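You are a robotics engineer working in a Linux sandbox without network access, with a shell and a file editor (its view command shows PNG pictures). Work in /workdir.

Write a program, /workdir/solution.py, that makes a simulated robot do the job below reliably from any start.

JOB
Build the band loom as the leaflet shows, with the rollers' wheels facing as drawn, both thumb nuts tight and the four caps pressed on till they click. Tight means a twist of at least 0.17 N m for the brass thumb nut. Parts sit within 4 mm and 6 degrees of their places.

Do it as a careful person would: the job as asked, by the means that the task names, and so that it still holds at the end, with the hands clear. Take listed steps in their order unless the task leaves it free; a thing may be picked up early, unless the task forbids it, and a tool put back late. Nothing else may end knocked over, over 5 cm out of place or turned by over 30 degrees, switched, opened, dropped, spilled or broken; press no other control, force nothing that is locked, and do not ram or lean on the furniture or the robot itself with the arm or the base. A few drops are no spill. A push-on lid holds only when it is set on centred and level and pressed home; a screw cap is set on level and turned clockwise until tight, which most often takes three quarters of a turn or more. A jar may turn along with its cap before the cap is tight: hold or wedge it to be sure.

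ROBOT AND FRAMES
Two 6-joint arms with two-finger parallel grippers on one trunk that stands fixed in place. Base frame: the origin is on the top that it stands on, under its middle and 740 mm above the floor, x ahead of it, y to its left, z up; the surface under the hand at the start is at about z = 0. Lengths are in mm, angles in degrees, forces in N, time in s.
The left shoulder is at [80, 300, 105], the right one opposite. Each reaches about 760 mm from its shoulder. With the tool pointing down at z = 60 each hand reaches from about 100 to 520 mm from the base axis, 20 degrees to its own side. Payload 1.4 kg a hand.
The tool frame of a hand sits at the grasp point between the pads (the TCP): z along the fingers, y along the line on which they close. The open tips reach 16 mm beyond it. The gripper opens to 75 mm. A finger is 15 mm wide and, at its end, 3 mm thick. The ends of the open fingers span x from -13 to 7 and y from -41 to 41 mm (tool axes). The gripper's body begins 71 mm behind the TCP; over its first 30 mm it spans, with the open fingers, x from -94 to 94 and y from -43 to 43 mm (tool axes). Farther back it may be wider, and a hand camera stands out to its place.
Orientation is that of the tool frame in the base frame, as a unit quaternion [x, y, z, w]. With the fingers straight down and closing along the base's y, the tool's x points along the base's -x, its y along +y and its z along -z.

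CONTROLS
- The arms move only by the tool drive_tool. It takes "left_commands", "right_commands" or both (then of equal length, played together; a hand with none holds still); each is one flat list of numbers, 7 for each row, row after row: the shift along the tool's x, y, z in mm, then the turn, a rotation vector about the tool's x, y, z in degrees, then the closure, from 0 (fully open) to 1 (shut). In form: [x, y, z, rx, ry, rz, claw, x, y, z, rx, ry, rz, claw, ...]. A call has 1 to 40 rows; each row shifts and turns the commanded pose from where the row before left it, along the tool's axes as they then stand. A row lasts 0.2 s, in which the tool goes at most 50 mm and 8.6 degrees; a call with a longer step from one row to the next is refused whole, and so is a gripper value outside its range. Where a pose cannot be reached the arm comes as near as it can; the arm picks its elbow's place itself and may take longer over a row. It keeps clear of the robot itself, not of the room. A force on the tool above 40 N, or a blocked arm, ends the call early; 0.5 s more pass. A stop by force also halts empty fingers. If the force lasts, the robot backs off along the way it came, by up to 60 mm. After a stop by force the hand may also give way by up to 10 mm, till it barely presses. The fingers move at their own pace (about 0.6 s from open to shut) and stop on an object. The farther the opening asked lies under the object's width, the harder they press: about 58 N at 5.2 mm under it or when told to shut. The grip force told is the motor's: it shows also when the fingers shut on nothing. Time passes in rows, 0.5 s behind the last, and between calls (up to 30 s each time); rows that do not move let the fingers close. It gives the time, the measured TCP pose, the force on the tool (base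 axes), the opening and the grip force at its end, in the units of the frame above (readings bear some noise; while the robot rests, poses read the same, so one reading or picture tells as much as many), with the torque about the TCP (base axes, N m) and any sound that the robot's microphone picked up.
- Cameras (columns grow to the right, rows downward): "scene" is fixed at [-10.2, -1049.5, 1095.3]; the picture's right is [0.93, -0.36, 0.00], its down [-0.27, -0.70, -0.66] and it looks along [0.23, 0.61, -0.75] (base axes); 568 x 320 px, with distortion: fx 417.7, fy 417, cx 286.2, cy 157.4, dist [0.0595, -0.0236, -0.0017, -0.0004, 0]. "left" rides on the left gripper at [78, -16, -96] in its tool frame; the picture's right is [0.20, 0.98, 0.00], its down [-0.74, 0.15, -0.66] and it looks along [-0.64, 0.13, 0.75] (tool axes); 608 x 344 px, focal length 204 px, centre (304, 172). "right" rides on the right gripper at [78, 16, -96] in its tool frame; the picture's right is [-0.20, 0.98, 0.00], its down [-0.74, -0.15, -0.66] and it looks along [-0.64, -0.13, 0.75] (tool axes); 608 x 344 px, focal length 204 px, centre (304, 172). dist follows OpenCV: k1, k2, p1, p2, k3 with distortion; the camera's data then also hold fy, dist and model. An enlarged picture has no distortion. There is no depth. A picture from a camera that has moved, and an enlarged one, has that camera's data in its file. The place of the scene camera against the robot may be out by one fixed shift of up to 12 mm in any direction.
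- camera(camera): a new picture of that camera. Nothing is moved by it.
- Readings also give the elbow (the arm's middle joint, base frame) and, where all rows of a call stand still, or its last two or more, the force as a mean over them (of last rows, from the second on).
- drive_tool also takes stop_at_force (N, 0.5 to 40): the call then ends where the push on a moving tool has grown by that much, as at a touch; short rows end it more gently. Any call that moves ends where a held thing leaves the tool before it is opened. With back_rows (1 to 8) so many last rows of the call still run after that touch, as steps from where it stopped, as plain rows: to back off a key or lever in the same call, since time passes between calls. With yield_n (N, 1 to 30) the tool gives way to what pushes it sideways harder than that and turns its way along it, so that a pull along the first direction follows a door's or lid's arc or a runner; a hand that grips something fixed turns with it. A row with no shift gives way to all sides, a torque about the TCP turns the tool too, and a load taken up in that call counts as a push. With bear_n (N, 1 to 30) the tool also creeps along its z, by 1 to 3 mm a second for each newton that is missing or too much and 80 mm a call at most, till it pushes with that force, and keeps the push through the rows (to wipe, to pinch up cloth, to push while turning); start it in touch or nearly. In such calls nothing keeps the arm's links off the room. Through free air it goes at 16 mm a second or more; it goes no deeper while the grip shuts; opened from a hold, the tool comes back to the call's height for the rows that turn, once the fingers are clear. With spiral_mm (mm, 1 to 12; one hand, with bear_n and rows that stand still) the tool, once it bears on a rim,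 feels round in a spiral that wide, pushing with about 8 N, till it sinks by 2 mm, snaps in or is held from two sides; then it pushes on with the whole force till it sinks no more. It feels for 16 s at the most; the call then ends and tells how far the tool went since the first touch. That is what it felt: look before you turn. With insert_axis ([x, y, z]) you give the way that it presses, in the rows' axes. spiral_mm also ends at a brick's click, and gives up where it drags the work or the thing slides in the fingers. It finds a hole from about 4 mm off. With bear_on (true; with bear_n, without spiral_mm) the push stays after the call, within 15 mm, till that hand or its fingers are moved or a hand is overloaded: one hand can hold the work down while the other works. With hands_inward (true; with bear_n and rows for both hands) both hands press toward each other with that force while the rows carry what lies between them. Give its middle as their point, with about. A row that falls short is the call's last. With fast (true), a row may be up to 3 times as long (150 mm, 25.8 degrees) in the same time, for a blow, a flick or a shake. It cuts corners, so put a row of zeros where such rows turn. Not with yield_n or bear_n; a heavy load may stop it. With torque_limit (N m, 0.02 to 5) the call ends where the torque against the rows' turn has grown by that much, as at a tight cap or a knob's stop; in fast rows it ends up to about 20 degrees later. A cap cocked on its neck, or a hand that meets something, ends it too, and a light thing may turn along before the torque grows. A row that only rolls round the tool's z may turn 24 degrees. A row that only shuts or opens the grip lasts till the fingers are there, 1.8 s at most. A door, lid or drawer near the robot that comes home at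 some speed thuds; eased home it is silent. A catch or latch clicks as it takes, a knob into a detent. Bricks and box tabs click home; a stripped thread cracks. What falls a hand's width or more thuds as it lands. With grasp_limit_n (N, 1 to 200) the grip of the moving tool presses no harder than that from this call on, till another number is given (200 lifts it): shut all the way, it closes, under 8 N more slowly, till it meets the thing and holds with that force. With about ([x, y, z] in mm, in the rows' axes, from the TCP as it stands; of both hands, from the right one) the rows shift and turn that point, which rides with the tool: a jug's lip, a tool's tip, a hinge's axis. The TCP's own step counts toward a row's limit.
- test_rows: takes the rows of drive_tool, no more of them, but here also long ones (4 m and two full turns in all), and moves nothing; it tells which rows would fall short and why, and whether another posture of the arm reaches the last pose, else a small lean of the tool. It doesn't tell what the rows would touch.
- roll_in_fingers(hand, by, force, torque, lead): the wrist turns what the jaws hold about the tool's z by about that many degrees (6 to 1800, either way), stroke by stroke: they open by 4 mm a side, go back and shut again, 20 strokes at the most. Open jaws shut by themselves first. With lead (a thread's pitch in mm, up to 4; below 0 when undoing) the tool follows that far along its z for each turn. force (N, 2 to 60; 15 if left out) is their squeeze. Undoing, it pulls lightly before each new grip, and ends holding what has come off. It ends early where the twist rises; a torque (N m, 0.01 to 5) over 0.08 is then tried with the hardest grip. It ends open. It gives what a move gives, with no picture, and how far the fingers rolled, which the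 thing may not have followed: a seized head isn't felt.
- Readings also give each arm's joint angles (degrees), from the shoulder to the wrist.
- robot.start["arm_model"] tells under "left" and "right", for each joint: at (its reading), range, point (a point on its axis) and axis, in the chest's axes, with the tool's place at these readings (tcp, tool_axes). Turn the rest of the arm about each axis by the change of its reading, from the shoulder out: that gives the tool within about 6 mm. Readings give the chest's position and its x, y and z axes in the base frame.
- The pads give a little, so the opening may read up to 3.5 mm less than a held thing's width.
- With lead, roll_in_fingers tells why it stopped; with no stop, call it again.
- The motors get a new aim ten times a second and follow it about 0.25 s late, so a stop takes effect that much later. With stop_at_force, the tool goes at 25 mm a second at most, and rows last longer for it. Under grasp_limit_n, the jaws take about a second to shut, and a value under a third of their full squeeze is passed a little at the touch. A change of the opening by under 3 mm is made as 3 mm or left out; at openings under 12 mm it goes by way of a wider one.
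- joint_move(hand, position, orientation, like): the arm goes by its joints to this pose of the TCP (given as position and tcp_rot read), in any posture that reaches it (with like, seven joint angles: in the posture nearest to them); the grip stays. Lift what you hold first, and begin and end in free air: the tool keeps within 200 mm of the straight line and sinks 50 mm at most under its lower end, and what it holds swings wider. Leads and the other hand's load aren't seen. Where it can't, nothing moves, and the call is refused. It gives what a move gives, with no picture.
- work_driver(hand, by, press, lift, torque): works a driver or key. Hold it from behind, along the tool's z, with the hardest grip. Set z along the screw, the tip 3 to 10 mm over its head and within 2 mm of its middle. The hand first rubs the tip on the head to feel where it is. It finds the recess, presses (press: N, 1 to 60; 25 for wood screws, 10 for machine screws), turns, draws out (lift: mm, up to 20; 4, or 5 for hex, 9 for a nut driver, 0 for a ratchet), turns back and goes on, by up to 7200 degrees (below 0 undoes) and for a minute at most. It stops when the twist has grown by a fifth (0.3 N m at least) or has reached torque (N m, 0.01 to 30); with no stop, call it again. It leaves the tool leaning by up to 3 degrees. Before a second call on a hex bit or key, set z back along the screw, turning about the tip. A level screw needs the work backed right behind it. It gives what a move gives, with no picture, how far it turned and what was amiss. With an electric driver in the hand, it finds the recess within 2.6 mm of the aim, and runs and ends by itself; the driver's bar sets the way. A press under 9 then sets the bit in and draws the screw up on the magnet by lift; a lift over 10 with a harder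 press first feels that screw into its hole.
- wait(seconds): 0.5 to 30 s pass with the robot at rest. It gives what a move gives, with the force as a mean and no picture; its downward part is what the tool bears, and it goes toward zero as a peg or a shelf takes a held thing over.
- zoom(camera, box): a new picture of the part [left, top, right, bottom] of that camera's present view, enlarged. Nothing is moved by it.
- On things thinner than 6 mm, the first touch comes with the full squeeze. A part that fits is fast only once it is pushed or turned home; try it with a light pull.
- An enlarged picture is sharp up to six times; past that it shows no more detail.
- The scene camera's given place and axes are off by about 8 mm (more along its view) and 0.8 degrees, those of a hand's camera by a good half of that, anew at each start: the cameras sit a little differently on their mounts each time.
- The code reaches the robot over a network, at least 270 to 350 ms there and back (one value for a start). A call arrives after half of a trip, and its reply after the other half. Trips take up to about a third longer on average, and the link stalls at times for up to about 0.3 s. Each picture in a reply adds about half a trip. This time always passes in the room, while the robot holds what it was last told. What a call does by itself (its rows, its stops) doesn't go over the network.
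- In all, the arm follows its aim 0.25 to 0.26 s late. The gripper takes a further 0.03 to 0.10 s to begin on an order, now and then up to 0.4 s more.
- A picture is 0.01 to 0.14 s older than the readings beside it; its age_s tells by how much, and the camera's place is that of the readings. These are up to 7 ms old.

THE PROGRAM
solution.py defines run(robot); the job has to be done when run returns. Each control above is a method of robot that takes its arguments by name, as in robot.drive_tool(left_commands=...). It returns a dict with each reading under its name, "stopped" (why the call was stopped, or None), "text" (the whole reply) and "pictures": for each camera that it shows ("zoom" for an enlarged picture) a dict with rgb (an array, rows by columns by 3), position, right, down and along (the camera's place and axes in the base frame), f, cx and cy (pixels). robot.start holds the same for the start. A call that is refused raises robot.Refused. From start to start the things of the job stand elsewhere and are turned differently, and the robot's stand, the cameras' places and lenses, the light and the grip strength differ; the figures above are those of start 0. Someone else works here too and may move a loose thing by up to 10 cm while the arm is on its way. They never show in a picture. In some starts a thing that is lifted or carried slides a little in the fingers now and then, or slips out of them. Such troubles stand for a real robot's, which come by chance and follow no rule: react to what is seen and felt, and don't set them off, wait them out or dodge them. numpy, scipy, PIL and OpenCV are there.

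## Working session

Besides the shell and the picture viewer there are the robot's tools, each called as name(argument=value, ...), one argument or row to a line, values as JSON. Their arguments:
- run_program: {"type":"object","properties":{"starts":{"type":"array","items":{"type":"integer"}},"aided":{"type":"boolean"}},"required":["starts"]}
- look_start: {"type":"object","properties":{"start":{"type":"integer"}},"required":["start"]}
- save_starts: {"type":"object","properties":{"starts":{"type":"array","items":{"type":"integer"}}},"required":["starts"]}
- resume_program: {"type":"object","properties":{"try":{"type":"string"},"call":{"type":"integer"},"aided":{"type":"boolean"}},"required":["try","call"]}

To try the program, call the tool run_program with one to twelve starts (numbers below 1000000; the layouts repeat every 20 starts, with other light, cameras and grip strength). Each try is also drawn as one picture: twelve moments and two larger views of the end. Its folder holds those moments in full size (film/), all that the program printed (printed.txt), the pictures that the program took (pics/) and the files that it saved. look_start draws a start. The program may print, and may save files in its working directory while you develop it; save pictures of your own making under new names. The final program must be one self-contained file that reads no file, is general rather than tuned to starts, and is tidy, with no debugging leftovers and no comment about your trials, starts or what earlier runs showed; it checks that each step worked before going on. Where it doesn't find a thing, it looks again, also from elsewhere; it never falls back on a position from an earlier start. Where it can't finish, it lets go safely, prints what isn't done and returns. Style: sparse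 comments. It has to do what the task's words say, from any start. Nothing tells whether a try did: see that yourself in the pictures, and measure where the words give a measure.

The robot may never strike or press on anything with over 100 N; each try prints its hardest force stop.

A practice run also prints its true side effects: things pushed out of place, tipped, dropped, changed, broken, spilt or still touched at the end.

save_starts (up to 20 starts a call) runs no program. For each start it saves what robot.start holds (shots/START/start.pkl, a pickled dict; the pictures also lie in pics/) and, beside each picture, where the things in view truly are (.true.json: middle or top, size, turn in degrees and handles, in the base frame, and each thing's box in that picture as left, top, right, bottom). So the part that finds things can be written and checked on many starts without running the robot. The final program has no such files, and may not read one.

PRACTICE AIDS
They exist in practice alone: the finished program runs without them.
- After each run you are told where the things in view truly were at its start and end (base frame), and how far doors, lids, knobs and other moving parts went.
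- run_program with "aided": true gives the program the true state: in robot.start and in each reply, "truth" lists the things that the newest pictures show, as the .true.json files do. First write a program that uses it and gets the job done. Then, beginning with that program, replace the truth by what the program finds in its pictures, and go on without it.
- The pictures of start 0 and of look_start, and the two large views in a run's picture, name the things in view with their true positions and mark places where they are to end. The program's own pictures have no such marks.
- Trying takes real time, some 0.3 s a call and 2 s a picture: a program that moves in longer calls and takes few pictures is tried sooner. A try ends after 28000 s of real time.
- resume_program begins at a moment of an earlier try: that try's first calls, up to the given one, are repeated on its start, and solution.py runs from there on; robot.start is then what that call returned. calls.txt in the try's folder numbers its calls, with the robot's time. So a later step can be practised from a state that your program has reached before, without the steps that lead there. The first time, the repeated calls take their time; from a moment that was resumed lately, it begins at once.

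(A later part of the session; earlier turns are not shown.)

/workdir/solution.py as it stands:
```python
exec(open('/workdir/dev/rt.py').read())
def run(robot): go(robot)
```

```bash
cd /workdir && ls && wc -l src/*.py && cat tools/build.py tools/dev.sh
```

```text
dev
pics
runs
shots
solution.py
src
start0
tools
view
   222 src/a_geom.py
   302 src/b_vision.py
   130 src/c_parts.py
   343 src/d_arm.py
   142 src/e_find.py
   338 src/f_shop.py
   186 src/g_plan.py
   242 src/h_hand.py
   284 src/i_job.py
  2189 total
"""src/*.py -> solution.py without the log calls"""
import ast,glob,re,sys
src='\n\n'.join(open(f).read() for f in sorted(glob.glob('/workdir/src/*.py')))
lines=src.split('\n'); tree=ast.parse(src); drop=set()
def islog(s): return isinstance(s,ast.Expr) and isinstance(s.value,ast.Call) and getattr(s.value.func,'id','')=='log'
for node in ast.walk(tree):
    for field in ('body','orelse','finalbody'):
        body=getattr(node,field,None)
        if isinstance(body,list) and body:
            logs=[s for s in body if islog(s)]
            assert len(logs)<len(body),('only log in block at',body[0].lineno,lines[body[0].lineno-1])
            for s in logs: drop|=set(range(s.lineno-1,s.end_lineno))
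out='\n'.join(l for i,l in enumerate(lines) if i not in drop)
assert not re.search(r'(?<![\w.])log\(',out)
compile(out,'solution.py','exec')
open(sys.argv[1] if len(sys.argv)>1 else '/workdir/solution.py','w').write(out); print(len(out.split('\n')),'lines')
#!/bin/bash
# dev.sh            -> whole job with logging;  dev.sh RUN/cN [True] -> go on from a checkpoint
if [ -z "$1" ]; then body="go(robot)"; else body="go_on(robot,'$1',trouble=${2:-False})"; fi
printf "exec(open('/workdir/dev/rt.py').read())\ndef run(robot): $body\n" > /workdir/solution.py
```

```bash
cd /workdir && cat src/h_hand.py
```

```text
class Stroke:
    """Moves a tool up and down over the pose T, and learns by how much the joints lag on the way down."""

    def __init__(self, hand, T):
        self.hand, self.T, self.asked = hand, T, 0.0
        down = self.angles(0) - self.angles(20)
        self.moving = abs(down) > 0.6
        self.lead = np.sign(down) * hand.FRICTION * self.moving

    def angles(self, height):
        q = self.hand.arm.angles(shifted(self.T, height * Z), self.hand.way)
        if self.hand.chain.margin(q) < -2:
            raise Trouble("out of reach")
        return q

    def offset(self):
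        return ((self.hand.tool - self.T) @ self.hand.in_tool)[:3, 3]

    def height(self):
        return self.offset()[2]

    def miss(self):
        """How far the part's foot is off sideways, at its worst corner."""
        corners = self.hand.load.kind.shape.corners()
        here, there = (apply(T @ self.hand.in_tool, corners) for T in (self.hand.tool, self.T))
        return norm((here - there)[there[:, 2] < there[:, 2].min() + 6, :2]).max()

    def go(self, *heights):
        commands = [self.hand.cmd]
        for height in heights:
            commands += self.hand.rows([commands[-1], self.angles(height) + self.lead], 4.5, 3)
            commands.append(commands[-1])
        self.asked = heights[-1]
        self.hand.send(commands[1:])

    def steer(self, T, gain, yaw=0.0):
        """Takes a new aim, with the part turned by this yaw."""
        self.lead += gain * (self.angles(self.asked) - self.hand.q)
        T = T @ self.hand.in_tool
        self.T = pose(T[:3, 3], rot(Z, yaw) @ T[:3, :3]) @ inv(self.hand.in_tool)
        self.lead = np.where(self.moving, self.lead, self.hand.lead_to(self.angles(self.asked)))
        log("steer", self.height(), "miss", self.miss())

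    def sink(self, depth):
        """Goes down, with a light push, for as long as the part follows."""
        while True:
            before = self.height()
            self.go(max(before - 11, -depth))
            log("  sink", before, self.height(), self.miss(), self.hand.force)
            if self.asked == -depth or before - self.height() < 2.5:
                return

    def press(self, force):
        q = self.angles(0)
        q = q + force * self.hand.bearing(q)
        self.hand.send(self.hand.rows([self.hand.cmd, q], 4.5, 3) + [q])

    def click(self, most):
        """Presses harder and harder, and eases off again, till a click is heard."""
        for force in (*range(11, most, 3), 8):
            if not self.hand.clicked:
                self.press(force)
                log("  press", force, self.hand.force, self.hand.clicked)
        return self.hand.clicked


class Search:
    """How likely it is that a hole lies at each place round the aim, which is least sure along the line of sight."""
    PLACES = grid((-3, 3), (-3, 3), 0.4)

    def __init__(self, sight):
        along = sight * (1, 1, 0) / norm(sight[:2])
        self.chance = np.exp(-0.5 * ((self.PLACES @ along / 1.3) ** 2 + (self.PLACES @ np.cross(Z, along) / 0.7) ** 2))

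    def near(self, place):
        return np.exp(-norm(self.PLACES - place) ** 2)

    def likeliest(self):
        return max([np.zeros(3), *self.PLACES], key=lambda place: self.near(place) @ self.chance)

    def failed(self, wanted, landed):
        self.chance *= (1 - 0.7 * self.near(landed)) * (1 - 0.3 * self.near(wanted))


class Handler(Workshop):
    """Picks parts up, carries them and feels them into their places."""

    def sight_part(self, hand, part, shift, turn):
        """Corrects the pose of a part that lies before the hand, unless it is hidden; marks it as lost if it isn't there."""
        kind, T, covers = part.kind, part.pose, self.things(part)
        if Obstacles(covers).cover(hand.tool @ hand.mount, kind.top(T)) > 0.7:
            return False
        view = hand.look(apply(T, kind.shape.corners() + shift * np.sign(kind.shape.corners())))
        for wide in (False, True):
            if wide:
                middle, yaws = apply(T, kind.mark) * (1, 1, 0), np.arange(-24, 25, 8)
                T = match(view, kind, pose(T[2, 3] * Z, T[:3, :3]), middle, 24, covers, yaws)[1]
                if T is None:
                    break
            fit = fit_lying(view, kind, T, shift, turn, covers)
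            colour, _ = colour_match(view, kind, fit.pose, covers)
            log("part", kind.name, round(fit.score, 2), fit.count, round(colour, 2), untwist(inv(part.pose) @ view.camera @ fit.pose), show=(view, fit))
            if fit.score > 0.68 and colour > 0.4 or fit.score > 0.92 and fit.count > 40:
                part.pose = view.camera @ fit.pose
                return True
        part.lost = True
        raise Trouble(f"the {kind.name} is not where it was")

    def sight_load(self, view, slack=0.6):
        """Measures how the held part sits in the fingers, where it may have slid."""
        hand, hidden = view.hand, view.hidden(self.things())
        if not hand.holds(hand.hold.width):
            raise Trouble(f"the {hand.load.kind.name} is not held as it should be")

        def fit_from(T, slack):
            spread = adjoint(inv(T)) @ np.diag([2.5 * slack, 0.5, 2.5 * slack, 0.7, 3 * slack, 0.7])
            return Fit(view.pictures, hand.load.kind.shape, inv(hand.mount) @ T, spread, hidden)

        fit, wide = fit_from(hand.in_tool, slack), fit_from(hand.in_tool, 2.5)
        margin = 0.03 + 3 / max(fit.count, 15)
        fit = wide if wide.score > fit.score + margin else fit
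        for drop, turn in itertools.product(np.arange(0, 1.4 * hand.slide(), 9), (0, -15, 15)):
            if fit.score < 0.9:
                slid = fit_from(shifted(pose(R=rot(Y, turn)) @ hand.in_tool, -drop * hand.tool[2, :3] * (1, 0, 1)), 2)
                fit = slid if slid.score > max(fit.score + margin, 0.8) and slid.count > 15 else fit
        log("load", round(fit.score, 2), fit.count, untwist(hand.mount @ fit.pose @ inv(hand.in_tool)), show=(view, fit))
        if fit.score < (0.55 if hand.load.kind in (GREEN, RED) else 0.65):
            raise Trouble(f"the {hand.load.kind.name} is not seen in the fingers")
        hand.in_tool = hand.mount @ fit.pose

    def load_points(self, hand):
        return apply(hand.tool @ hand.in_tool, hand.load.kind.shape.corners())

    def pick(self, part, grip):
        hand, planned = grip.hand, part.pose
        part.tried.append(grip)
        self.latest = part
        self.park(self.hands[hand is self.left])
        self.travel(hand, hand.angles(backed(planned @ grip.approach, grip.stand_off)), 75)
        seen = self.sight_part(hand, part, 5, 4)
        if gap(planned, part.pose)[0] > 12 or gap(planned, part.pose)[1] > 12:
            raise Trouble(f"the {part.kind.name} lies otherwise than planned")
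        hand.sync()
        hand.line(backed(part.pose @ grip.approach, grip.stand_off - 15))
        seen |= self.sight_part(hand, part, *(2, 2) if seen else (5, 4))
        T = part.pose @ grip.approach
        hand.line(backed(T, grip.stand_off - 18), opening=grip.opening)
        hand.line(backed(T, 1.5))
        hand.settle(T, 0.8, 0.6)
        log("settled", gap(hand.tool, T))
        part.lost = not seen
        if gap(hand.tool, T)[0] > 3.5:
            raise Trouble(f"the fingers can't get round the {part.kind.name}")
        hand.set_opening(0)
        centred = inv(grip.pose)
        part.pose = T @ centred
        log("shut", hand.opening, untwist(inv(T) @ hand.tool))
        if not hand.holds(grip.width):
            self.let_go(hand, grip)
            raise Trouble(f"the fingers missed the {part.kind.name}")
        hand.load, hand.hold, part.lost = part, grip, False
        self.left.clicked = self.right.clicked = False
        hand.in_tool = shifted(centred, (inv(hand.tool) @ part.pose - centred)[:3, 3] * (1, 0, 1))
        hand.line(shifted(hand.tool, (40 + hand.slide()) * Z))
        self.sight_load(hand.look(self.load_points(hand)))

    def hover(self, hand, T, height):
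        """Carries the held part to above T, so high that it hits nothing should it slide down in the fingers."""
        self.travel(hand, hand.angles(shifted(T @ inv(hand.in_tool), (height + max(25, 12 + hand.slide())) * Z)))
        hand.sync()

    def let_go(self, hand, grip):
        hand.relax()
        hand.load = None
        hand.set_opening(grip.opening)
        hand.line(backed(hand.tool, grip.stand_off))

    def set_down(self, hand, T):
        """Stands the held part on the table."""
        part = hand.load
        self.hover(hand, T, 5)
        self.sight_load(hand.look(self.load_points(hand)))
        stroke = Stroke(hand, T @ inv(hand.in_tool))
        stroke.go(20, 8)
        stroke.steer(stroke.T, 0.8)
        stroke.go(-5)
        log("down", stroke.height())
        stands = hand.tool @ hand.in_tool
        part.pose = flat(*stands[:2, 3], T[2, 3], yaw_of(stands @ inv(T))) @ pose(R=T[:3, :3])
        self.let_go(hand, hand.hold)
        part.tried = []
        self.sight_part(hand, part, 3, 3)

    def aim(self, hand, goal, level=np.inf):
        """Looks at the base and the held part together; gives the tool's pose that puts the part at the goal.

        level says how far over the rim the part is; once inside, too little of it shows to measure it afresh."""
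        around = apply(self.base, goal[:3, 3] * (1, 1, 0) + block((-45, 45), (-45, 45), (DECK,)))
        view = hand.look(np.r_[self.load_points(hand), around])
        self.sight_load(view, 0.6 if level > -4 else 0.15)
        base = self.sight_base(view)
        log("off", untwist(inv(base @ goal) @ hand.tool @ hand.in_tool))
        return base @ goal @ inv(hand.in_tool)

    def insert(self, hand, goal, step):
        """Feels the held part in. Where it lands on a rim, it is lifted and aimed at the next likeliest place."""
        self.hover(hand, self.base @ goal, step.entry)
        stroke, level, drift, presses = Stroke(hand, self.aim(hand, goal)), step.entry, np.zeros(3), 0
        search = Search((stroke.T @ hand.in_tool - stroke.T @ hand.mount)[:3, 3])
        for k in range(24):
            wanted = search.likeliest()
            stroke.T = shifted(stroke.T, wanted + drift)
            stroke.go(*level + np.array((18, 6) if level > step.entry - 3 else (8, 4)))
            T = shifted(self.aim(hand, goal, stroke.height() - step.entry), wanted + drift)
            stroke.steer(T, 0.8 if k < 2 else 0.5, self.random.normal() * np.clip(0.06 * (k - 3), 0, 0.4))
            if stroke.miss() > 1.5 + norm(drift) and k % 4 < 3:
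                continue
            stroke.sink(step.depth)
            stroke.T = self.aim(hand, goal, stroke.height() - step.entry)
            level, landed = min(stroke.height(), step.entry), stroke.offset() * (1, 1, 0)
            log("sunk", level, wanted, landed, drift)
            if level < step.inside:
                presses += 1
                if step.kind is not CAP or stroke.click(min(21 + 3 * presses, 36)):
                    return stroke
            search.failed(wanted, landed)
            drift = np.clip(0.8 * drift - 0.4 * (landed - wanted), -1, 1)
        raise Trouble(f"the {hand.load.kind.name} does not go in")

    def sight_fitted(self, hand, part):
        """Measures a built-in part against the base: (its pose on the base, its pose as seen)."""
        shape = part.kind.shape
        view = hand.look(apply(self.place_of(part), shape.corners() * 1.3))
        base = self.sight_base(view)
        spread = resting_spread(part.goal, 1.2, 0.01 if part.kind is NUT else 1, 3, 1.2)
        fit = Fit(view.pictures, shape, inv(view.camera) @ base @ part.goal, spread, view.hidden(self.things(part)))
        seen = view.camera @ fit.pose
        log("fitted", part.kind.name, fit.score, fit.count, untwist(inv(base) @ seen), show=(view, fit))
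        if fit.score < 0.6:
            part.pose, part.goal, part.lost = self.place_of(part), None, True
            raise Trouble(f"the {part.kind.name} is not in its place")
        return inv(base) @ seen, seen
```

```bash
cd /workdir && cat src/i_job.py src/g_plan.py
```

```text
class Step:
    """A step of the leaflet. The part begins to go in at entry above its place, is in below inside, and is aimed depth under it."""

    def __init__(self, kind, place, entry, inside=6, depth=8):
        self.kind, self.goal, self.entry, self.inside, self.depth = kind, pose(place), entry, inside, depth
        self.part, self.done = None, False


def leaflet():
    return [Step(BAR, (-66, 0, 70.7), 21, 2.5),
            *[Step(NUT, (*at, 81.5), 9.8, 8.2, 1) for at in STUDS],
            *[Step(POST, (*at, 53.3), 16.7) for at in POST_SLOTS],
            Step(GREEN, (-135, 0, 65.3), 49, 4), Step(RED, (135, 0, 65.3), 49, 4),
            *[Step(CAP, (*at, 100.1), 8.7, 5.6, 2) for at in POST_SLOTS],
            Step(COMB, (*COMB_SLOT, 45.6), 17.4), Step(PACK, (*CARD_SLOT, 35.6), 17.4)]


class Builder(Handler):
    """Works through the leaflet and puts right what goes wrong on the way."""
    TIGHT = 0.5  # N m as read; about 0.1 of that is the wrist's own friction

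    def __init__(self, robot):
        super().__init__(robot)
        self.steps, self.step, self.latest = leaflet(), None, None

    def turn(self, hand, T, axis, first, last, **options):
        """Swings the tool clockwise about an upright axis; it is at T where the angle is zero."""
        angles = np.linspace(first, last, 1 + int(np.ceil(abs(last - first) / 7)))[1:]
        hand.follow([hand.angles(flat(*axis, -a) @ pose(-axis) @ T) for a in angles], turn=7.8, **options)

    def screw_stroke(self, hand, T, axis, span, seating):
        """One stroke on the held nut: (how far it turned, whether it is tight). The push keeps the base from turning along."""
        turned = 0
        if not seating:
            try:
                self.turn(hand, T, axis, 0, span, push=3, torque_limit=0.35)
                return span, False
            except Stopped as stop:
                log("stop", stop)
                return np.clip(wrap(yaw_of(T @ inv(hand.tool)) - span / 2) + span / 2, 0, span), False
        while turned < span:
            turned += 10
            self.turn(hand, T, axis, turned - 10, turned, push=13)
            log("  twist", turned, hand.torque, (hand.cmd - hand.q)[5], hand.force)
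            if hand.torque[2] > self.TIGHT and (hand.cmd - hand.q)[5] * hand.side < -2.2:
                return turned, True
        return turned, False

    def start_nut(self, step, stroke, span):
        """Gives the nut that the hand has put on its stud its first turn, and leaves it there."""
        hand, part = stroke.hand, step.part
        part.goal = shifted(step.goal, stroke.height() * Z)
        self.screw_stroke(hand, shifted(stroke.T, stroke.height() * Z), (stroke.T @ hand.in_tool)[:3, 3], span, False)
        self.let_go(hand, hand.hold)

    def screw(self, step):
        """Turns the nut down its stud till it is tight."""
        part, heights, turned = step.part, [], np.inf
        grip, span, yaw = Planner(self, part, step).turning_grip(self.hands)
        log("turning", grip.hand.name, 180 - tilt_of(grip.pose), span, yaw)
        if span < 30:
            raise Trouble("the nut is out of reach")
        hand, T = grip.hand, flat(*self.place_of(part)[:3, 3], yaw) @ grip.pose
        self.park(self.hands[hand is self.left])
        self.travel(hand, hand.angles(backed(T, grip.stand_off)), 44)
        self.sight_fitted(hand, part)
        hand.line(shifted(flat(*self.place_of(part)[:3, 3], yaw) @ grip.pose, 5 * Z))
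        for _ in range(4500 // span):
            hand.sync()
            measured, seen = self.sight_fitted(hand, part)
            heights.append(measured[2, 3] - step.goal[2, 3])
            if norm((measured - step.goal)[:2, 3]) > 3 or len(heights) * span > 900 and heights[-1] > 5.6:
                part.pose, part.goal = seen, None
                raise Trouble("the nut has not taken the thread")
            part.goal, axis = shifted(step.goal, heights[-1] * Z), seen[:3, 3]
            T = flat(*axis, yaw) @ grip.pose
            hand.settle(T, 1.2, 1.0, 3)
            hand.set_opening(0)
            if not hand.holds(25):
                raise Trouble("the fingers missed the nut")
            turned, tight = self.screw_stroke(hand, T, axis, span, heights[-1] < (1.8 if turned < span else span / 360 + 0.2))
            if tight:
                return self.let_go(hand, grip)
            hand.relax()
            hand.set_opening(44)
            self.turn(hand, shifted(T, 5 * Z), axis, turned, 0)
        raise Trouble("the nut does not get tight")

    def fetch(self, step):
        """Takes a part for this step in a grip that can build it in, if need be by way of the table."""
        for _ in range(4):
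            loose = [p for p in self.parts if p.kind is step.kind and p.goal is None and not p.lost]
            loose.sort(key=lambda p: (p is not step.part, apply(inv(self.base), p.pose[:3, 3])[0]))
            for part in loose:
                planner = Planner(self, part, step)
                grip, T, final = planner.choose(planner.grips(part.pose))
                if grip:
                    break
            else:
                for part in loose:
                    part.lost = True
                raise Trouble(f"no {step.kind.name} is within reach")
            step.part, goal = part, inv(self.base) @ T
            self.pick(part, grip)
            if final:
                return grip.hand, goal, planner
            self.set_down(grip.hand, T)
        raise Trouble(f"no good grip on the {step.kind.name}")

    def make_room(self):
        """Moves those caps to a free spot that the posts and rollers would wall in."""
        for part in [p for p in self.parts if p.kind is CAP and not p.lost]:
            step = max((s for s in self.steps if s.kind is CAP), key=lambda s: gap(self.base @ s.goal, part.pose)[0])
            later = Planner(self, part, step, [(s.kind.shape, self.base @ s.goal) for s in self.steps
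                                               if s.kind in (POST, GREEN, RED, CAP) and s is not step])
            merit = max([grip.merit for grip in later.grips(part.pose) if not grip.askew], default=-np.inf)
            grips = Planner(self, part, step).grips(part.pose) if merit < -6 else []
            log("room", part.pose[:3, 3], merit, grips and grips[0].merit)
            if grips and grips[0].merit > merit + 3:
                grip, T, _ = later.choose(grips, False)
                if grip:
                    self.pick(part, grip)
                    self.set_down(grip.hand, T)

    def put_in(self, step):
        hand, goal, planner = self.fetch(step)
        part, stroke = step.part, self.insert(hand, goal, step)
        if step.kind is NUT:
            tilt = 8 * round(np.degrees(np.arcsin(hand.hold.pose[2, 0])) / 8)
            return self.start_nut(step, stroke, planner.sweep(hand, tilt, planner.rise)[0])
        part.goal = goal
        self.let_go(hand, hand.hold)
        self.check(hand, step)

    def check(self, hand, step):
        """Makes sure that the step's part sits as it should; if not, it counts as loose again."""
        part, goal = step.part, step.part.goal
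        measured, seen = self.sight_fitted(hand, part)
        if step.kind is CAP:
            sits = any(hand.clicked for hand in self.hands)
        elif step.kind is NUT:
            sits = norm((measured - goal)[:2, 3]) < 3
        else:
            sits = norm((measured - goal)[:2, 3]) < 3 and (measured - goal)[2, 3] < 3 and gap(measured, goal)[1] < 4.5
        if not sits:
            part.pose, part.goal = seen, None
            raise Trouble(f"the {part.kind.name} does not sit right")

    def work(self, step):
        if step.kind is POST and not any(s.done for s in self.steps if s.kind is POST):
            self.make_room()
        if not step.part or step.part.goal is None:
            self.put_in(step)
        if step.kind is NUT:
            self.screw(step)
        step.done = True

    def nearest_hands(self, part):
        """Gives one hand after the other, the nearer first, with the other one out of the way."""
        for hand in sorted(self.hands, key=lambda hand: -hand.side * (part.pose[1, 3] + 40)):
            self.park(self.hands[hand is self.left])
            yield hand

    def found_in_place(self, step):
        """Whether the step's lost part has ended up at its place, be it right or askew."""
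        part, place, hand = step.part, self.base @ step.goal, next(self.nearest_hands(step.part))
        if norm((place - part.pose)[:2, 3]) > 40:
            return False
        self.go_see(hand, part.kind.top(place))
        part.goal, part.lost = step.goal, False
        with contextlib.suppress(Trouble):
            self.check(hand, step)
        return not part.lost

    def find(self, part):
        """Looks for a lost part, first round the place where it was last known."""
        centre = part.pose[:3, 3] * (1, 1, 0)
        for radius in (120, 240, 900):
            cells = np.r_[TABLE, centre + grid((-100, 100), (-100, 100), 25, 10)]
            cells = cells[norm((cells - centre)[:, :2]) < radius]
            for hand in self.nearest_hands(part):
                views, cells = self.survey(hand, cells, 4)
                found = self.detect(part.kind, views, part.kind.rests) or self.comb_through(part.kind, views, centre, min(radius, 300))
                if found:
                    part.pose = self.inspect(hand, part.kind, found[0]) if len(part.kind.rests) > 1 else found[0]
                    part.lost = False
                    return self.fence()
        raise Trouble(f"the {part.kind.name} is lost")

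    def free_hand(self, hand):
        """Draws a hand clear. It keeps hold only of a part that is still loose."""
        part = hand.load
        if part and part.kind is CAP and hand.clicked:
            part.goal = self.step.goal
        if part and part.goal is None and not hand.holds(hand.hold.width):
            part.pose, part.lost, hand.load = hand.tool @ hand.in_tool, True, None
        hand.relax()
        if hand.load and part.goal is None:
            hand.line(shifted(hand.tool, np.clip(135 - self.load_points(hand)[:, 2].min(), 10, 60) * Z))
        elif hand.tool[2, 3] < 150 and abs(hand.q - PARKED).max() > 3:
            hand.load = None
            hand.set_opening(min(75, hand.opening + 16) if hand.claw == 1 else hand.opening)
            hand.line(backed(hand.tool, 30))

    def put_away(self, hand):
        """Sets the held part down on a free spot; by feel if it can't be seen how it sits in the fingers."""
        part = hand.load
        planner = Planner(self, part, self.step)
        with contextlib.suppress(Trouble):
            self.sight_load(hand.look(self.load_points(hand)))
            grip = Grip(hand, part.kind, inv(hand.in_tool), hand.hold.width)
            for T in itertools.chain(*planner.stations()):
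                place = planner.direct([grip], T, False)[2]
                if place is not None:
                    return self.set_down(hand, place)
        self.free_hand(hand)
        if hand.load:
            spot = min(planner.free_spots(), key=lambda spot: norm(spot - hand.chain.foot))
            T = flat(*spot[:2], 18, yaw_of(hand.tool) - 180) @ pose(R=DOWN)
            self.travel(hand, hand.angles(shifted(T, 110 * Z)))
            with contextlib.suppress(Stopped):
                hand.line(T, stop_at_force=14)
            part.pose, part.lost = hand.tool @ hand.in_tool, True
            self.let_go(hand, hand.hold)

    def recover(self, trouble):
        """Frees both hands and finds what has gone astray."""
        for hand in self.hands:
            self.free_hand(hand)
        if isinstance(trouble, BaseMoved):
            hand = self.left if self.left.load else self.right
            self.park(self.hands[hand is self.left])
            self.find_base(hand)
        for hand in self.hands:
            if hand.load:
                self.put_away(hand)
        for part in [p for p in self.parts if p.lost and (p.kind is self.step.kind or p is self.latest)]:
            if not (part is self.step.part and self.found_in_place(self.step)):
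                self.find(part)
        for hand in self.hands:
            if hand.folded(hand.q):
                self.park(hand)

    def finish(self):
        """Lets go of everything and takes the hands away."""
        for hand in self.hands:
            with contextlib.suppress(Trouble):
                self.free_hand(hand)
                if hand.load:
                    self.put_away(hand)
            for _ in range(3):
                with contextlib.suppress(Trouble):
                    self.park(hand)

    def build(self):
        for step in [step for step in self.steps if not step.done]:
            self.step, trouble = step, None
            for _ in range(8):
                try:
                    if trouble:
                        self.recover(trouble)
                    self.work(step)
                    log("DONE", step.kind.name)
                    log("checkpoint", self, self.steps)
                    break
                except Trouble as error:
                    log("TROUBLE", error)
                    log("checkpoint", self, self.steps)
                    trouble = error
            else:
                raise trouble


def run(robot):
    builder = Builder(robot)
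    try:
        builder.start_up()
        log("checkpoint", builder, builder.steps)
        builder.build()
    except Trouble as trouble:
        print("Stopped:", trouble)
    builder.finish()
    missing = [step.kind.name for step in builder.steps if not step.done]
    print("Not done: " + ", ".join(missing) if missing else "The loom is built.")
# Where the pads may take each kind of part: their middle, the line they close on, the width there and a cost.
HOLDS = {
    BAR: [((0, y, z), axis, width, abs(y) / 8) for y in (0, -16, 16, -32, 32) for z, axis, width in ((3, X, 22), (0, Z, 12))],
    NUT: [(rot(Z, a) @ (0, y, 2.6), rot(Z, a) @ X, 25, abs(y)) for a in range(0, 180, 15) for y in (0, 3.5, -3.5)],
    POST: [((0, 0, 0), Y, 12, 0), ((0, 0, -8), X, 50, 3)],
    CAP: [((0, 0, 4), Y, 22, 0), ((0, 0, 4), X, 32, 1), ((0, 0, 13), X, 32, 6)],
    COMB: [((0, y, z), X, 8, abs(y) / 10 + (z - 5) / 15) for y in (0, -18, 18) for z in (5, 20)],
    PACK: [((0, 0, 8), Y, 12, 0), ((0, 0, 18), Y, 12, 1), ((0, 0, 8), X, 58, 6)],
    **{kind: [((0, y, 0), X, width, abs(y + 6) / 12) for y in (-6, -22, 10, 22)] for kind, width in ((GREEN, 26), (RED, 32))},
}
SKEWS = {BAR: (25, -25, 45, -45), CAP: (22, -22)}
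FINGERTIP = block((-6, 7), (0,), (15.5,))


class Grip:
    """A hand's pose in the frame of the part that it holds. Closing askew, it first turns the part on the table."""

    def __init__(self, hand, kind, T, width, askew=None):
        self.hand, self.pose, self.width, self.merit = hand, T, width, 0.0
        self.askew, self.approach = askew is not None, T if askew is None else askew
        self.opening = min(75, width + 16 + 0.8 * gap(T, self.approach)[1])
        self.stand_off = 38 - apply(inv(T), kind.shape.corners())[:, 2].min()


def nut_grip(hand, tilt):
    return Grip(hand, NUT, backed(pose(2.6 * Z, rot(Y, tilt) @ DOWN), 12.4), 25)


def tool_poses(kind, T, floor, skew):
    """The ways in which a tool may stand on a part at T with its tips over the floor: (cost, pose, width, pose askew)."""
    for centre, axis, width, cost in HOLDS[kind]:
        axis = T[:3, :3] @ axis
        if abs(axis[2]) > 0.25 or skew and (width != 22 or abs(centre[1]) > 20):
            continue
        down = axis * axis[2] - Z
        for y, tilt in itertools.product((axis, -axis), range(-56, 57, 8)):
            z = rot(y, tilt) @ down / norm(down)
            tool = pose(apply(T, centre), np.c_[np.cross(y, z), y, z])
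            back = max(4, (apply(tool, FINGERTIP)[:, 2].min() - floor - 2) / z[2])
            askew = inv(T) @ backed(pose(tool[:3, 3], rot(Z, skew) @ tool[:3, :3]), back) if skew else None
            if back < 12.5:
                yield cost + abs(tilt) / 16 + (tilt / 32) ** 2 + abs(skew) / 3, inv(T) @ backed(tool, back), width, askew


class Planner:
    """Chooses the hand, the grip and, if one grip can't do it, a place to set the part down on the way."""

    def __init__(self, shop, part, step, coming=()):
        self.shop, self.part, self.kind = shop, part, part.kind
        self.goal, self.rise = shop.base @ step.goal, step.entry + 18
        self.obstacles, self.sweeps = {hand: shop.obstacles(hand, part, True, coming) for hand in shop.hands}, {}

    def sweep(self, hand, tilt, rise):
        """How far a hand, tilted so, can turn the nut at the goal in one stroke, and the yaw at which it begins."""
        if (hand, tilt, rise) not in self.sweeps:
            grip, places = nut_grip(hand, tilt), [flat(*self.goal[:3, 3], -10 * k) for k in range(36)]
            free = [self.ease(grip, T, 8) > -3 for T in places] * 2 + [False]
            runs = sorted(((free.index(False, k) - k, k) for k in range(36) if free[k]), reverse=True)
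            count, k = next((run for run in runs if self.ease(grip, places[run[1]], rise) > -3), (0, 0))
            self.sweeps[hand, tilt, rise] = min(200, 10 * count - 20), -10 * k
        return self.sweeps[hand, tilt, rise]

    def turning_grip(self, hands):
        """The grip that turns the nut best: (grip, span, yaw)."""
        hand, tilt = max(itertools.product(hands, (0, 8, 16, 24, -8, -16, -24)), key=lambda v: self.sweep(*v, 8)[0] - 3 * abs(v[1]))
        return nut_grip(hand, tilt), *self.sweep(hand, tilt, 8)

    def ease(self, grip, T, rise=24, least=-np.inf, graze=0):
        """Zero if the grip has all the room it wants at a part at T and up to rise above; less if it is tight, or -inf."""
        hand, tool, obstacles = grip.hand, T @ grip.pose, self.obstacles[grip.hand]
        at = hand.arm.angles(tool)
        margin = hand.chain.margin(at)
        if margin >= 2:
            margin = min(margin, hand.chain.margin(hand.arm.angles(shifted(tool, rise * Z))))
        ease = -max(0, 9 - margin) * 0.6
        if margin < 2 or ease <= least:
            return -np.inf
        before = hand.arm.angles(hand.leaning(backed(tool, grip.stand_off)))
        if hand.chain.margin(before) < 1:
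            return -np.inf
        points = gripper_points(round(grip.opening))
        tips = points[:, 2] > 5
        room = obstacles.clearance(hand, at, points[~tips])
        shut = gripper_points(round(grip.width))
        if room < 2.5:
            return -np.inf
        rub = max(0, 0.5 - obstacles.clearance(hand, at, np.r_[points[tips], shut[shut[:, 2] > -15]]))
        if rub > graze:
            return -np.inf
        room = min(room, obstacles.clearance(hand, before, gripper_points(75)))
        ease -= max(0, 8 - room) * 0.8 + 3 * hand.folded(at) + 3 * (rub + graze)
        if room < 2.5 or ease <= least:
            return -np.inf
        if hand.folded(at) and not hand.reaches([before, at, hand.arm.angles(hand.leaning(shifted(tool, 42 * Z)))]):
            return -np.inf
        return ease

    def blindness(self, hand, tool, points):
        """The cost of other things hiding these points from the hand's camera."""
        return 12 * max(0, self.obstacles[hand].cover(tool @ hand.mount, points) - 0.25)

    def swings_free(self, grip, T):
        """Whether a part at T meets nothing as the fingers turn it."""
        things, turned = Obstacles(self.shop.things(self.part)), T @ grip.approach @ inv(grip.pose)
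        corners = self.kind.shape.corners()
        return all(things.distance(apply(blend(T, turned, t), corners) + 2 * Z, table=False) > 1 for t in (0.5, 1))

    def grips(self, T, graze=0):
        """The grips for a part at T, the best first; askew ones if there is no good one, grazing ones if there is none."""
        found, bottom = [], apply(T, self.kind.shape.corners())[:, 2].min()
        floor = max(bottom, self.shop.floor(T[:3, 3]))
        T = shifted(T, min(floor - bottom, 5) * Z)
        for skew in (0, *SKEWS.get(self.kind, ())):
            for (cost, G, width, askew), hand in itertools.product(tool_poses(self.kind, T, min(floor, bottom + 5), skew), self.shop.hands):
                grip = Grip(hand, self.kind, G, width, askew)
                cost += 3 * sum(other.hand is hand and max(gap(other.approach, grip.approach)) < 6 for other in self.part.tried)
                grip.merit = self.ease(grip, T @ grip.approach @ inv(G), graze=graze) - cost
                if grip.merit > -np.inf and (not skew or self.swings_free(grip, T)):
                    grip.merit -= self.blindness(hand, backed(T @ grip.approach, grip.stand_off - 8), self.kind.top(T))
                    found.append(grip)
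            if not skew and any(grip.merit > -10 for grip in found):
                break
        return sorted(found, key=lambda grip: -grip.merit) if found or graze else self.grips(T, 2)

    def placing(self, grip, T, final, least=-np.inf):
        """The easiest way to set a gripped part at T or a pose that looks the same: (ease, pose)."""
        best = (least, None)
        if final and self.kind is NUT:
            tilt = 8 * round(np.degrees(np.arcsin(grip.pose[2, 0])) / 8)
            span, yaw = self.sweep(grip.hand, tilt, self.rise) if abs(tilt) <= 32 and grip.pose[2, 2] < 0 else (0, 0)
            yaw -= yaw_of(grip.pose @ inv(nut_grip(grip.hand, tilt).pose))
            return (span / 40 - 5, flat(*T[:3, 3], yaw)) if span > 50 else best
        for twin in self.kind.twins:
            tool = T @ twin @ grip.pose
            if tool[2, 2] < -0.5 and abs(tool[2, 1]) < (0.15 if self.kind in (GREEN, RED) else 0.4):
                swing = gap(tool, self.part.pose @ grip.pose)[1] / 120 + (1 + tool[2, 2]) * 2
                ease = self.ease(grip, T @ twin, self.rise if final else 24, best[0] + swing) - swing
                if final and ease > best[0]:
                    lift = (self.rise - 14) * Z
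                    ease -= self.blindness(grip.hand, shifted(tool, lift), self.kind.foot(shifted(T, lift)))
                best = max(best, (ease, T @ twin), key=lambda v: v[0])
        return best

    def direct(self, grips, T, final):
        """The best of these grips for carrying the part to T: (merit, grip, pose)."""
        best = (-np.inf, None, None)
        for grip in grips:
            if grip.merit > best[0]:
                ease, place = self.placing(grip, T, final, best[0] - grip.merit)
                if place is not None and grip.merit + ease > best[0]:
                    best = (grip.merit + ease, grip, place)
        return best

    def free_spots(self):
        """Clear places on the table, first those that both hands reach best."""
        spots = grid((150, 450), (-260, 200), 20)
        ring = np.c_[circle(1, 16), np.zeros(16)] * np.ptp(self.kind.shape.corners(), axis=0).max() / 2
        rated = []
        for spot in spots:
            room = self.obstacles[self.shop.left].distance(spot + np.r_[ring, ring / 2] + 8 * Z, 45, False)
            near, far = sorted(norm(spot - hand.arm.foot[:3, 3] - hand.chain.foot) for hand in self.shop.hands)
            rated += [(2 * room - far, spot)] * bool(room > 15 and near > 215)
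        return [spot for _, spot in peaks(rated, 60, 3)]

    def stations(self):
        """For each free spot, the poses in which the part may be set down there."""
        rests = self.kind.rests[:1] if tilt_of(self.part.pose) < 120 or self.kind is not CAP else self.kind.rests[1::2]
        for spot in self.free_spots():
            yield [flat(*spot, yaw) @ rest for rest in rests for yaw in range(0, 360, 30)
                   if yaw == 0 or self.kind is not NUT and (yaw < 180 or self.kind in (GREEN, RED) or rest[2, 2] < 0.5)]

    def choose(self, grips, final=True):
        """The first move toward the goal with one of these grips: (grip, where the part goes, whether that is the goal)."""
        merit, grip, place = self.direct(grips if final else [], self.goal, True)
        best = (merit + (12 if self.kind is COMB else 5), grip, place, True)
        for poses in self.stations() if best[0] < 0 else ():
            for T in poses:
                merit, grip, place = self.direct(grips, T, False)
                if merit > best[0]:
                    onward = self.grips(T)
                    merit += self.direct(onward, self.goal, True)[0] if T[2, 2] > 0.5 else max([g.merit for g in onward], default=-np.inf)
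                    best = max(best, (merit, grip, place, False), key=lambda v: v[0])
            if best[0] > -6:
                break
        log("plan", self.kind.name, self.part.pose[:3, 3].round(), best[1] and (best[1].hand.name, "final" if best[3] else best[2][:2, 3].round(), round(float(best[0]), 1), round(180 - tilt_of(best[1].pose)), best[1].width))
        return best[1:]
```

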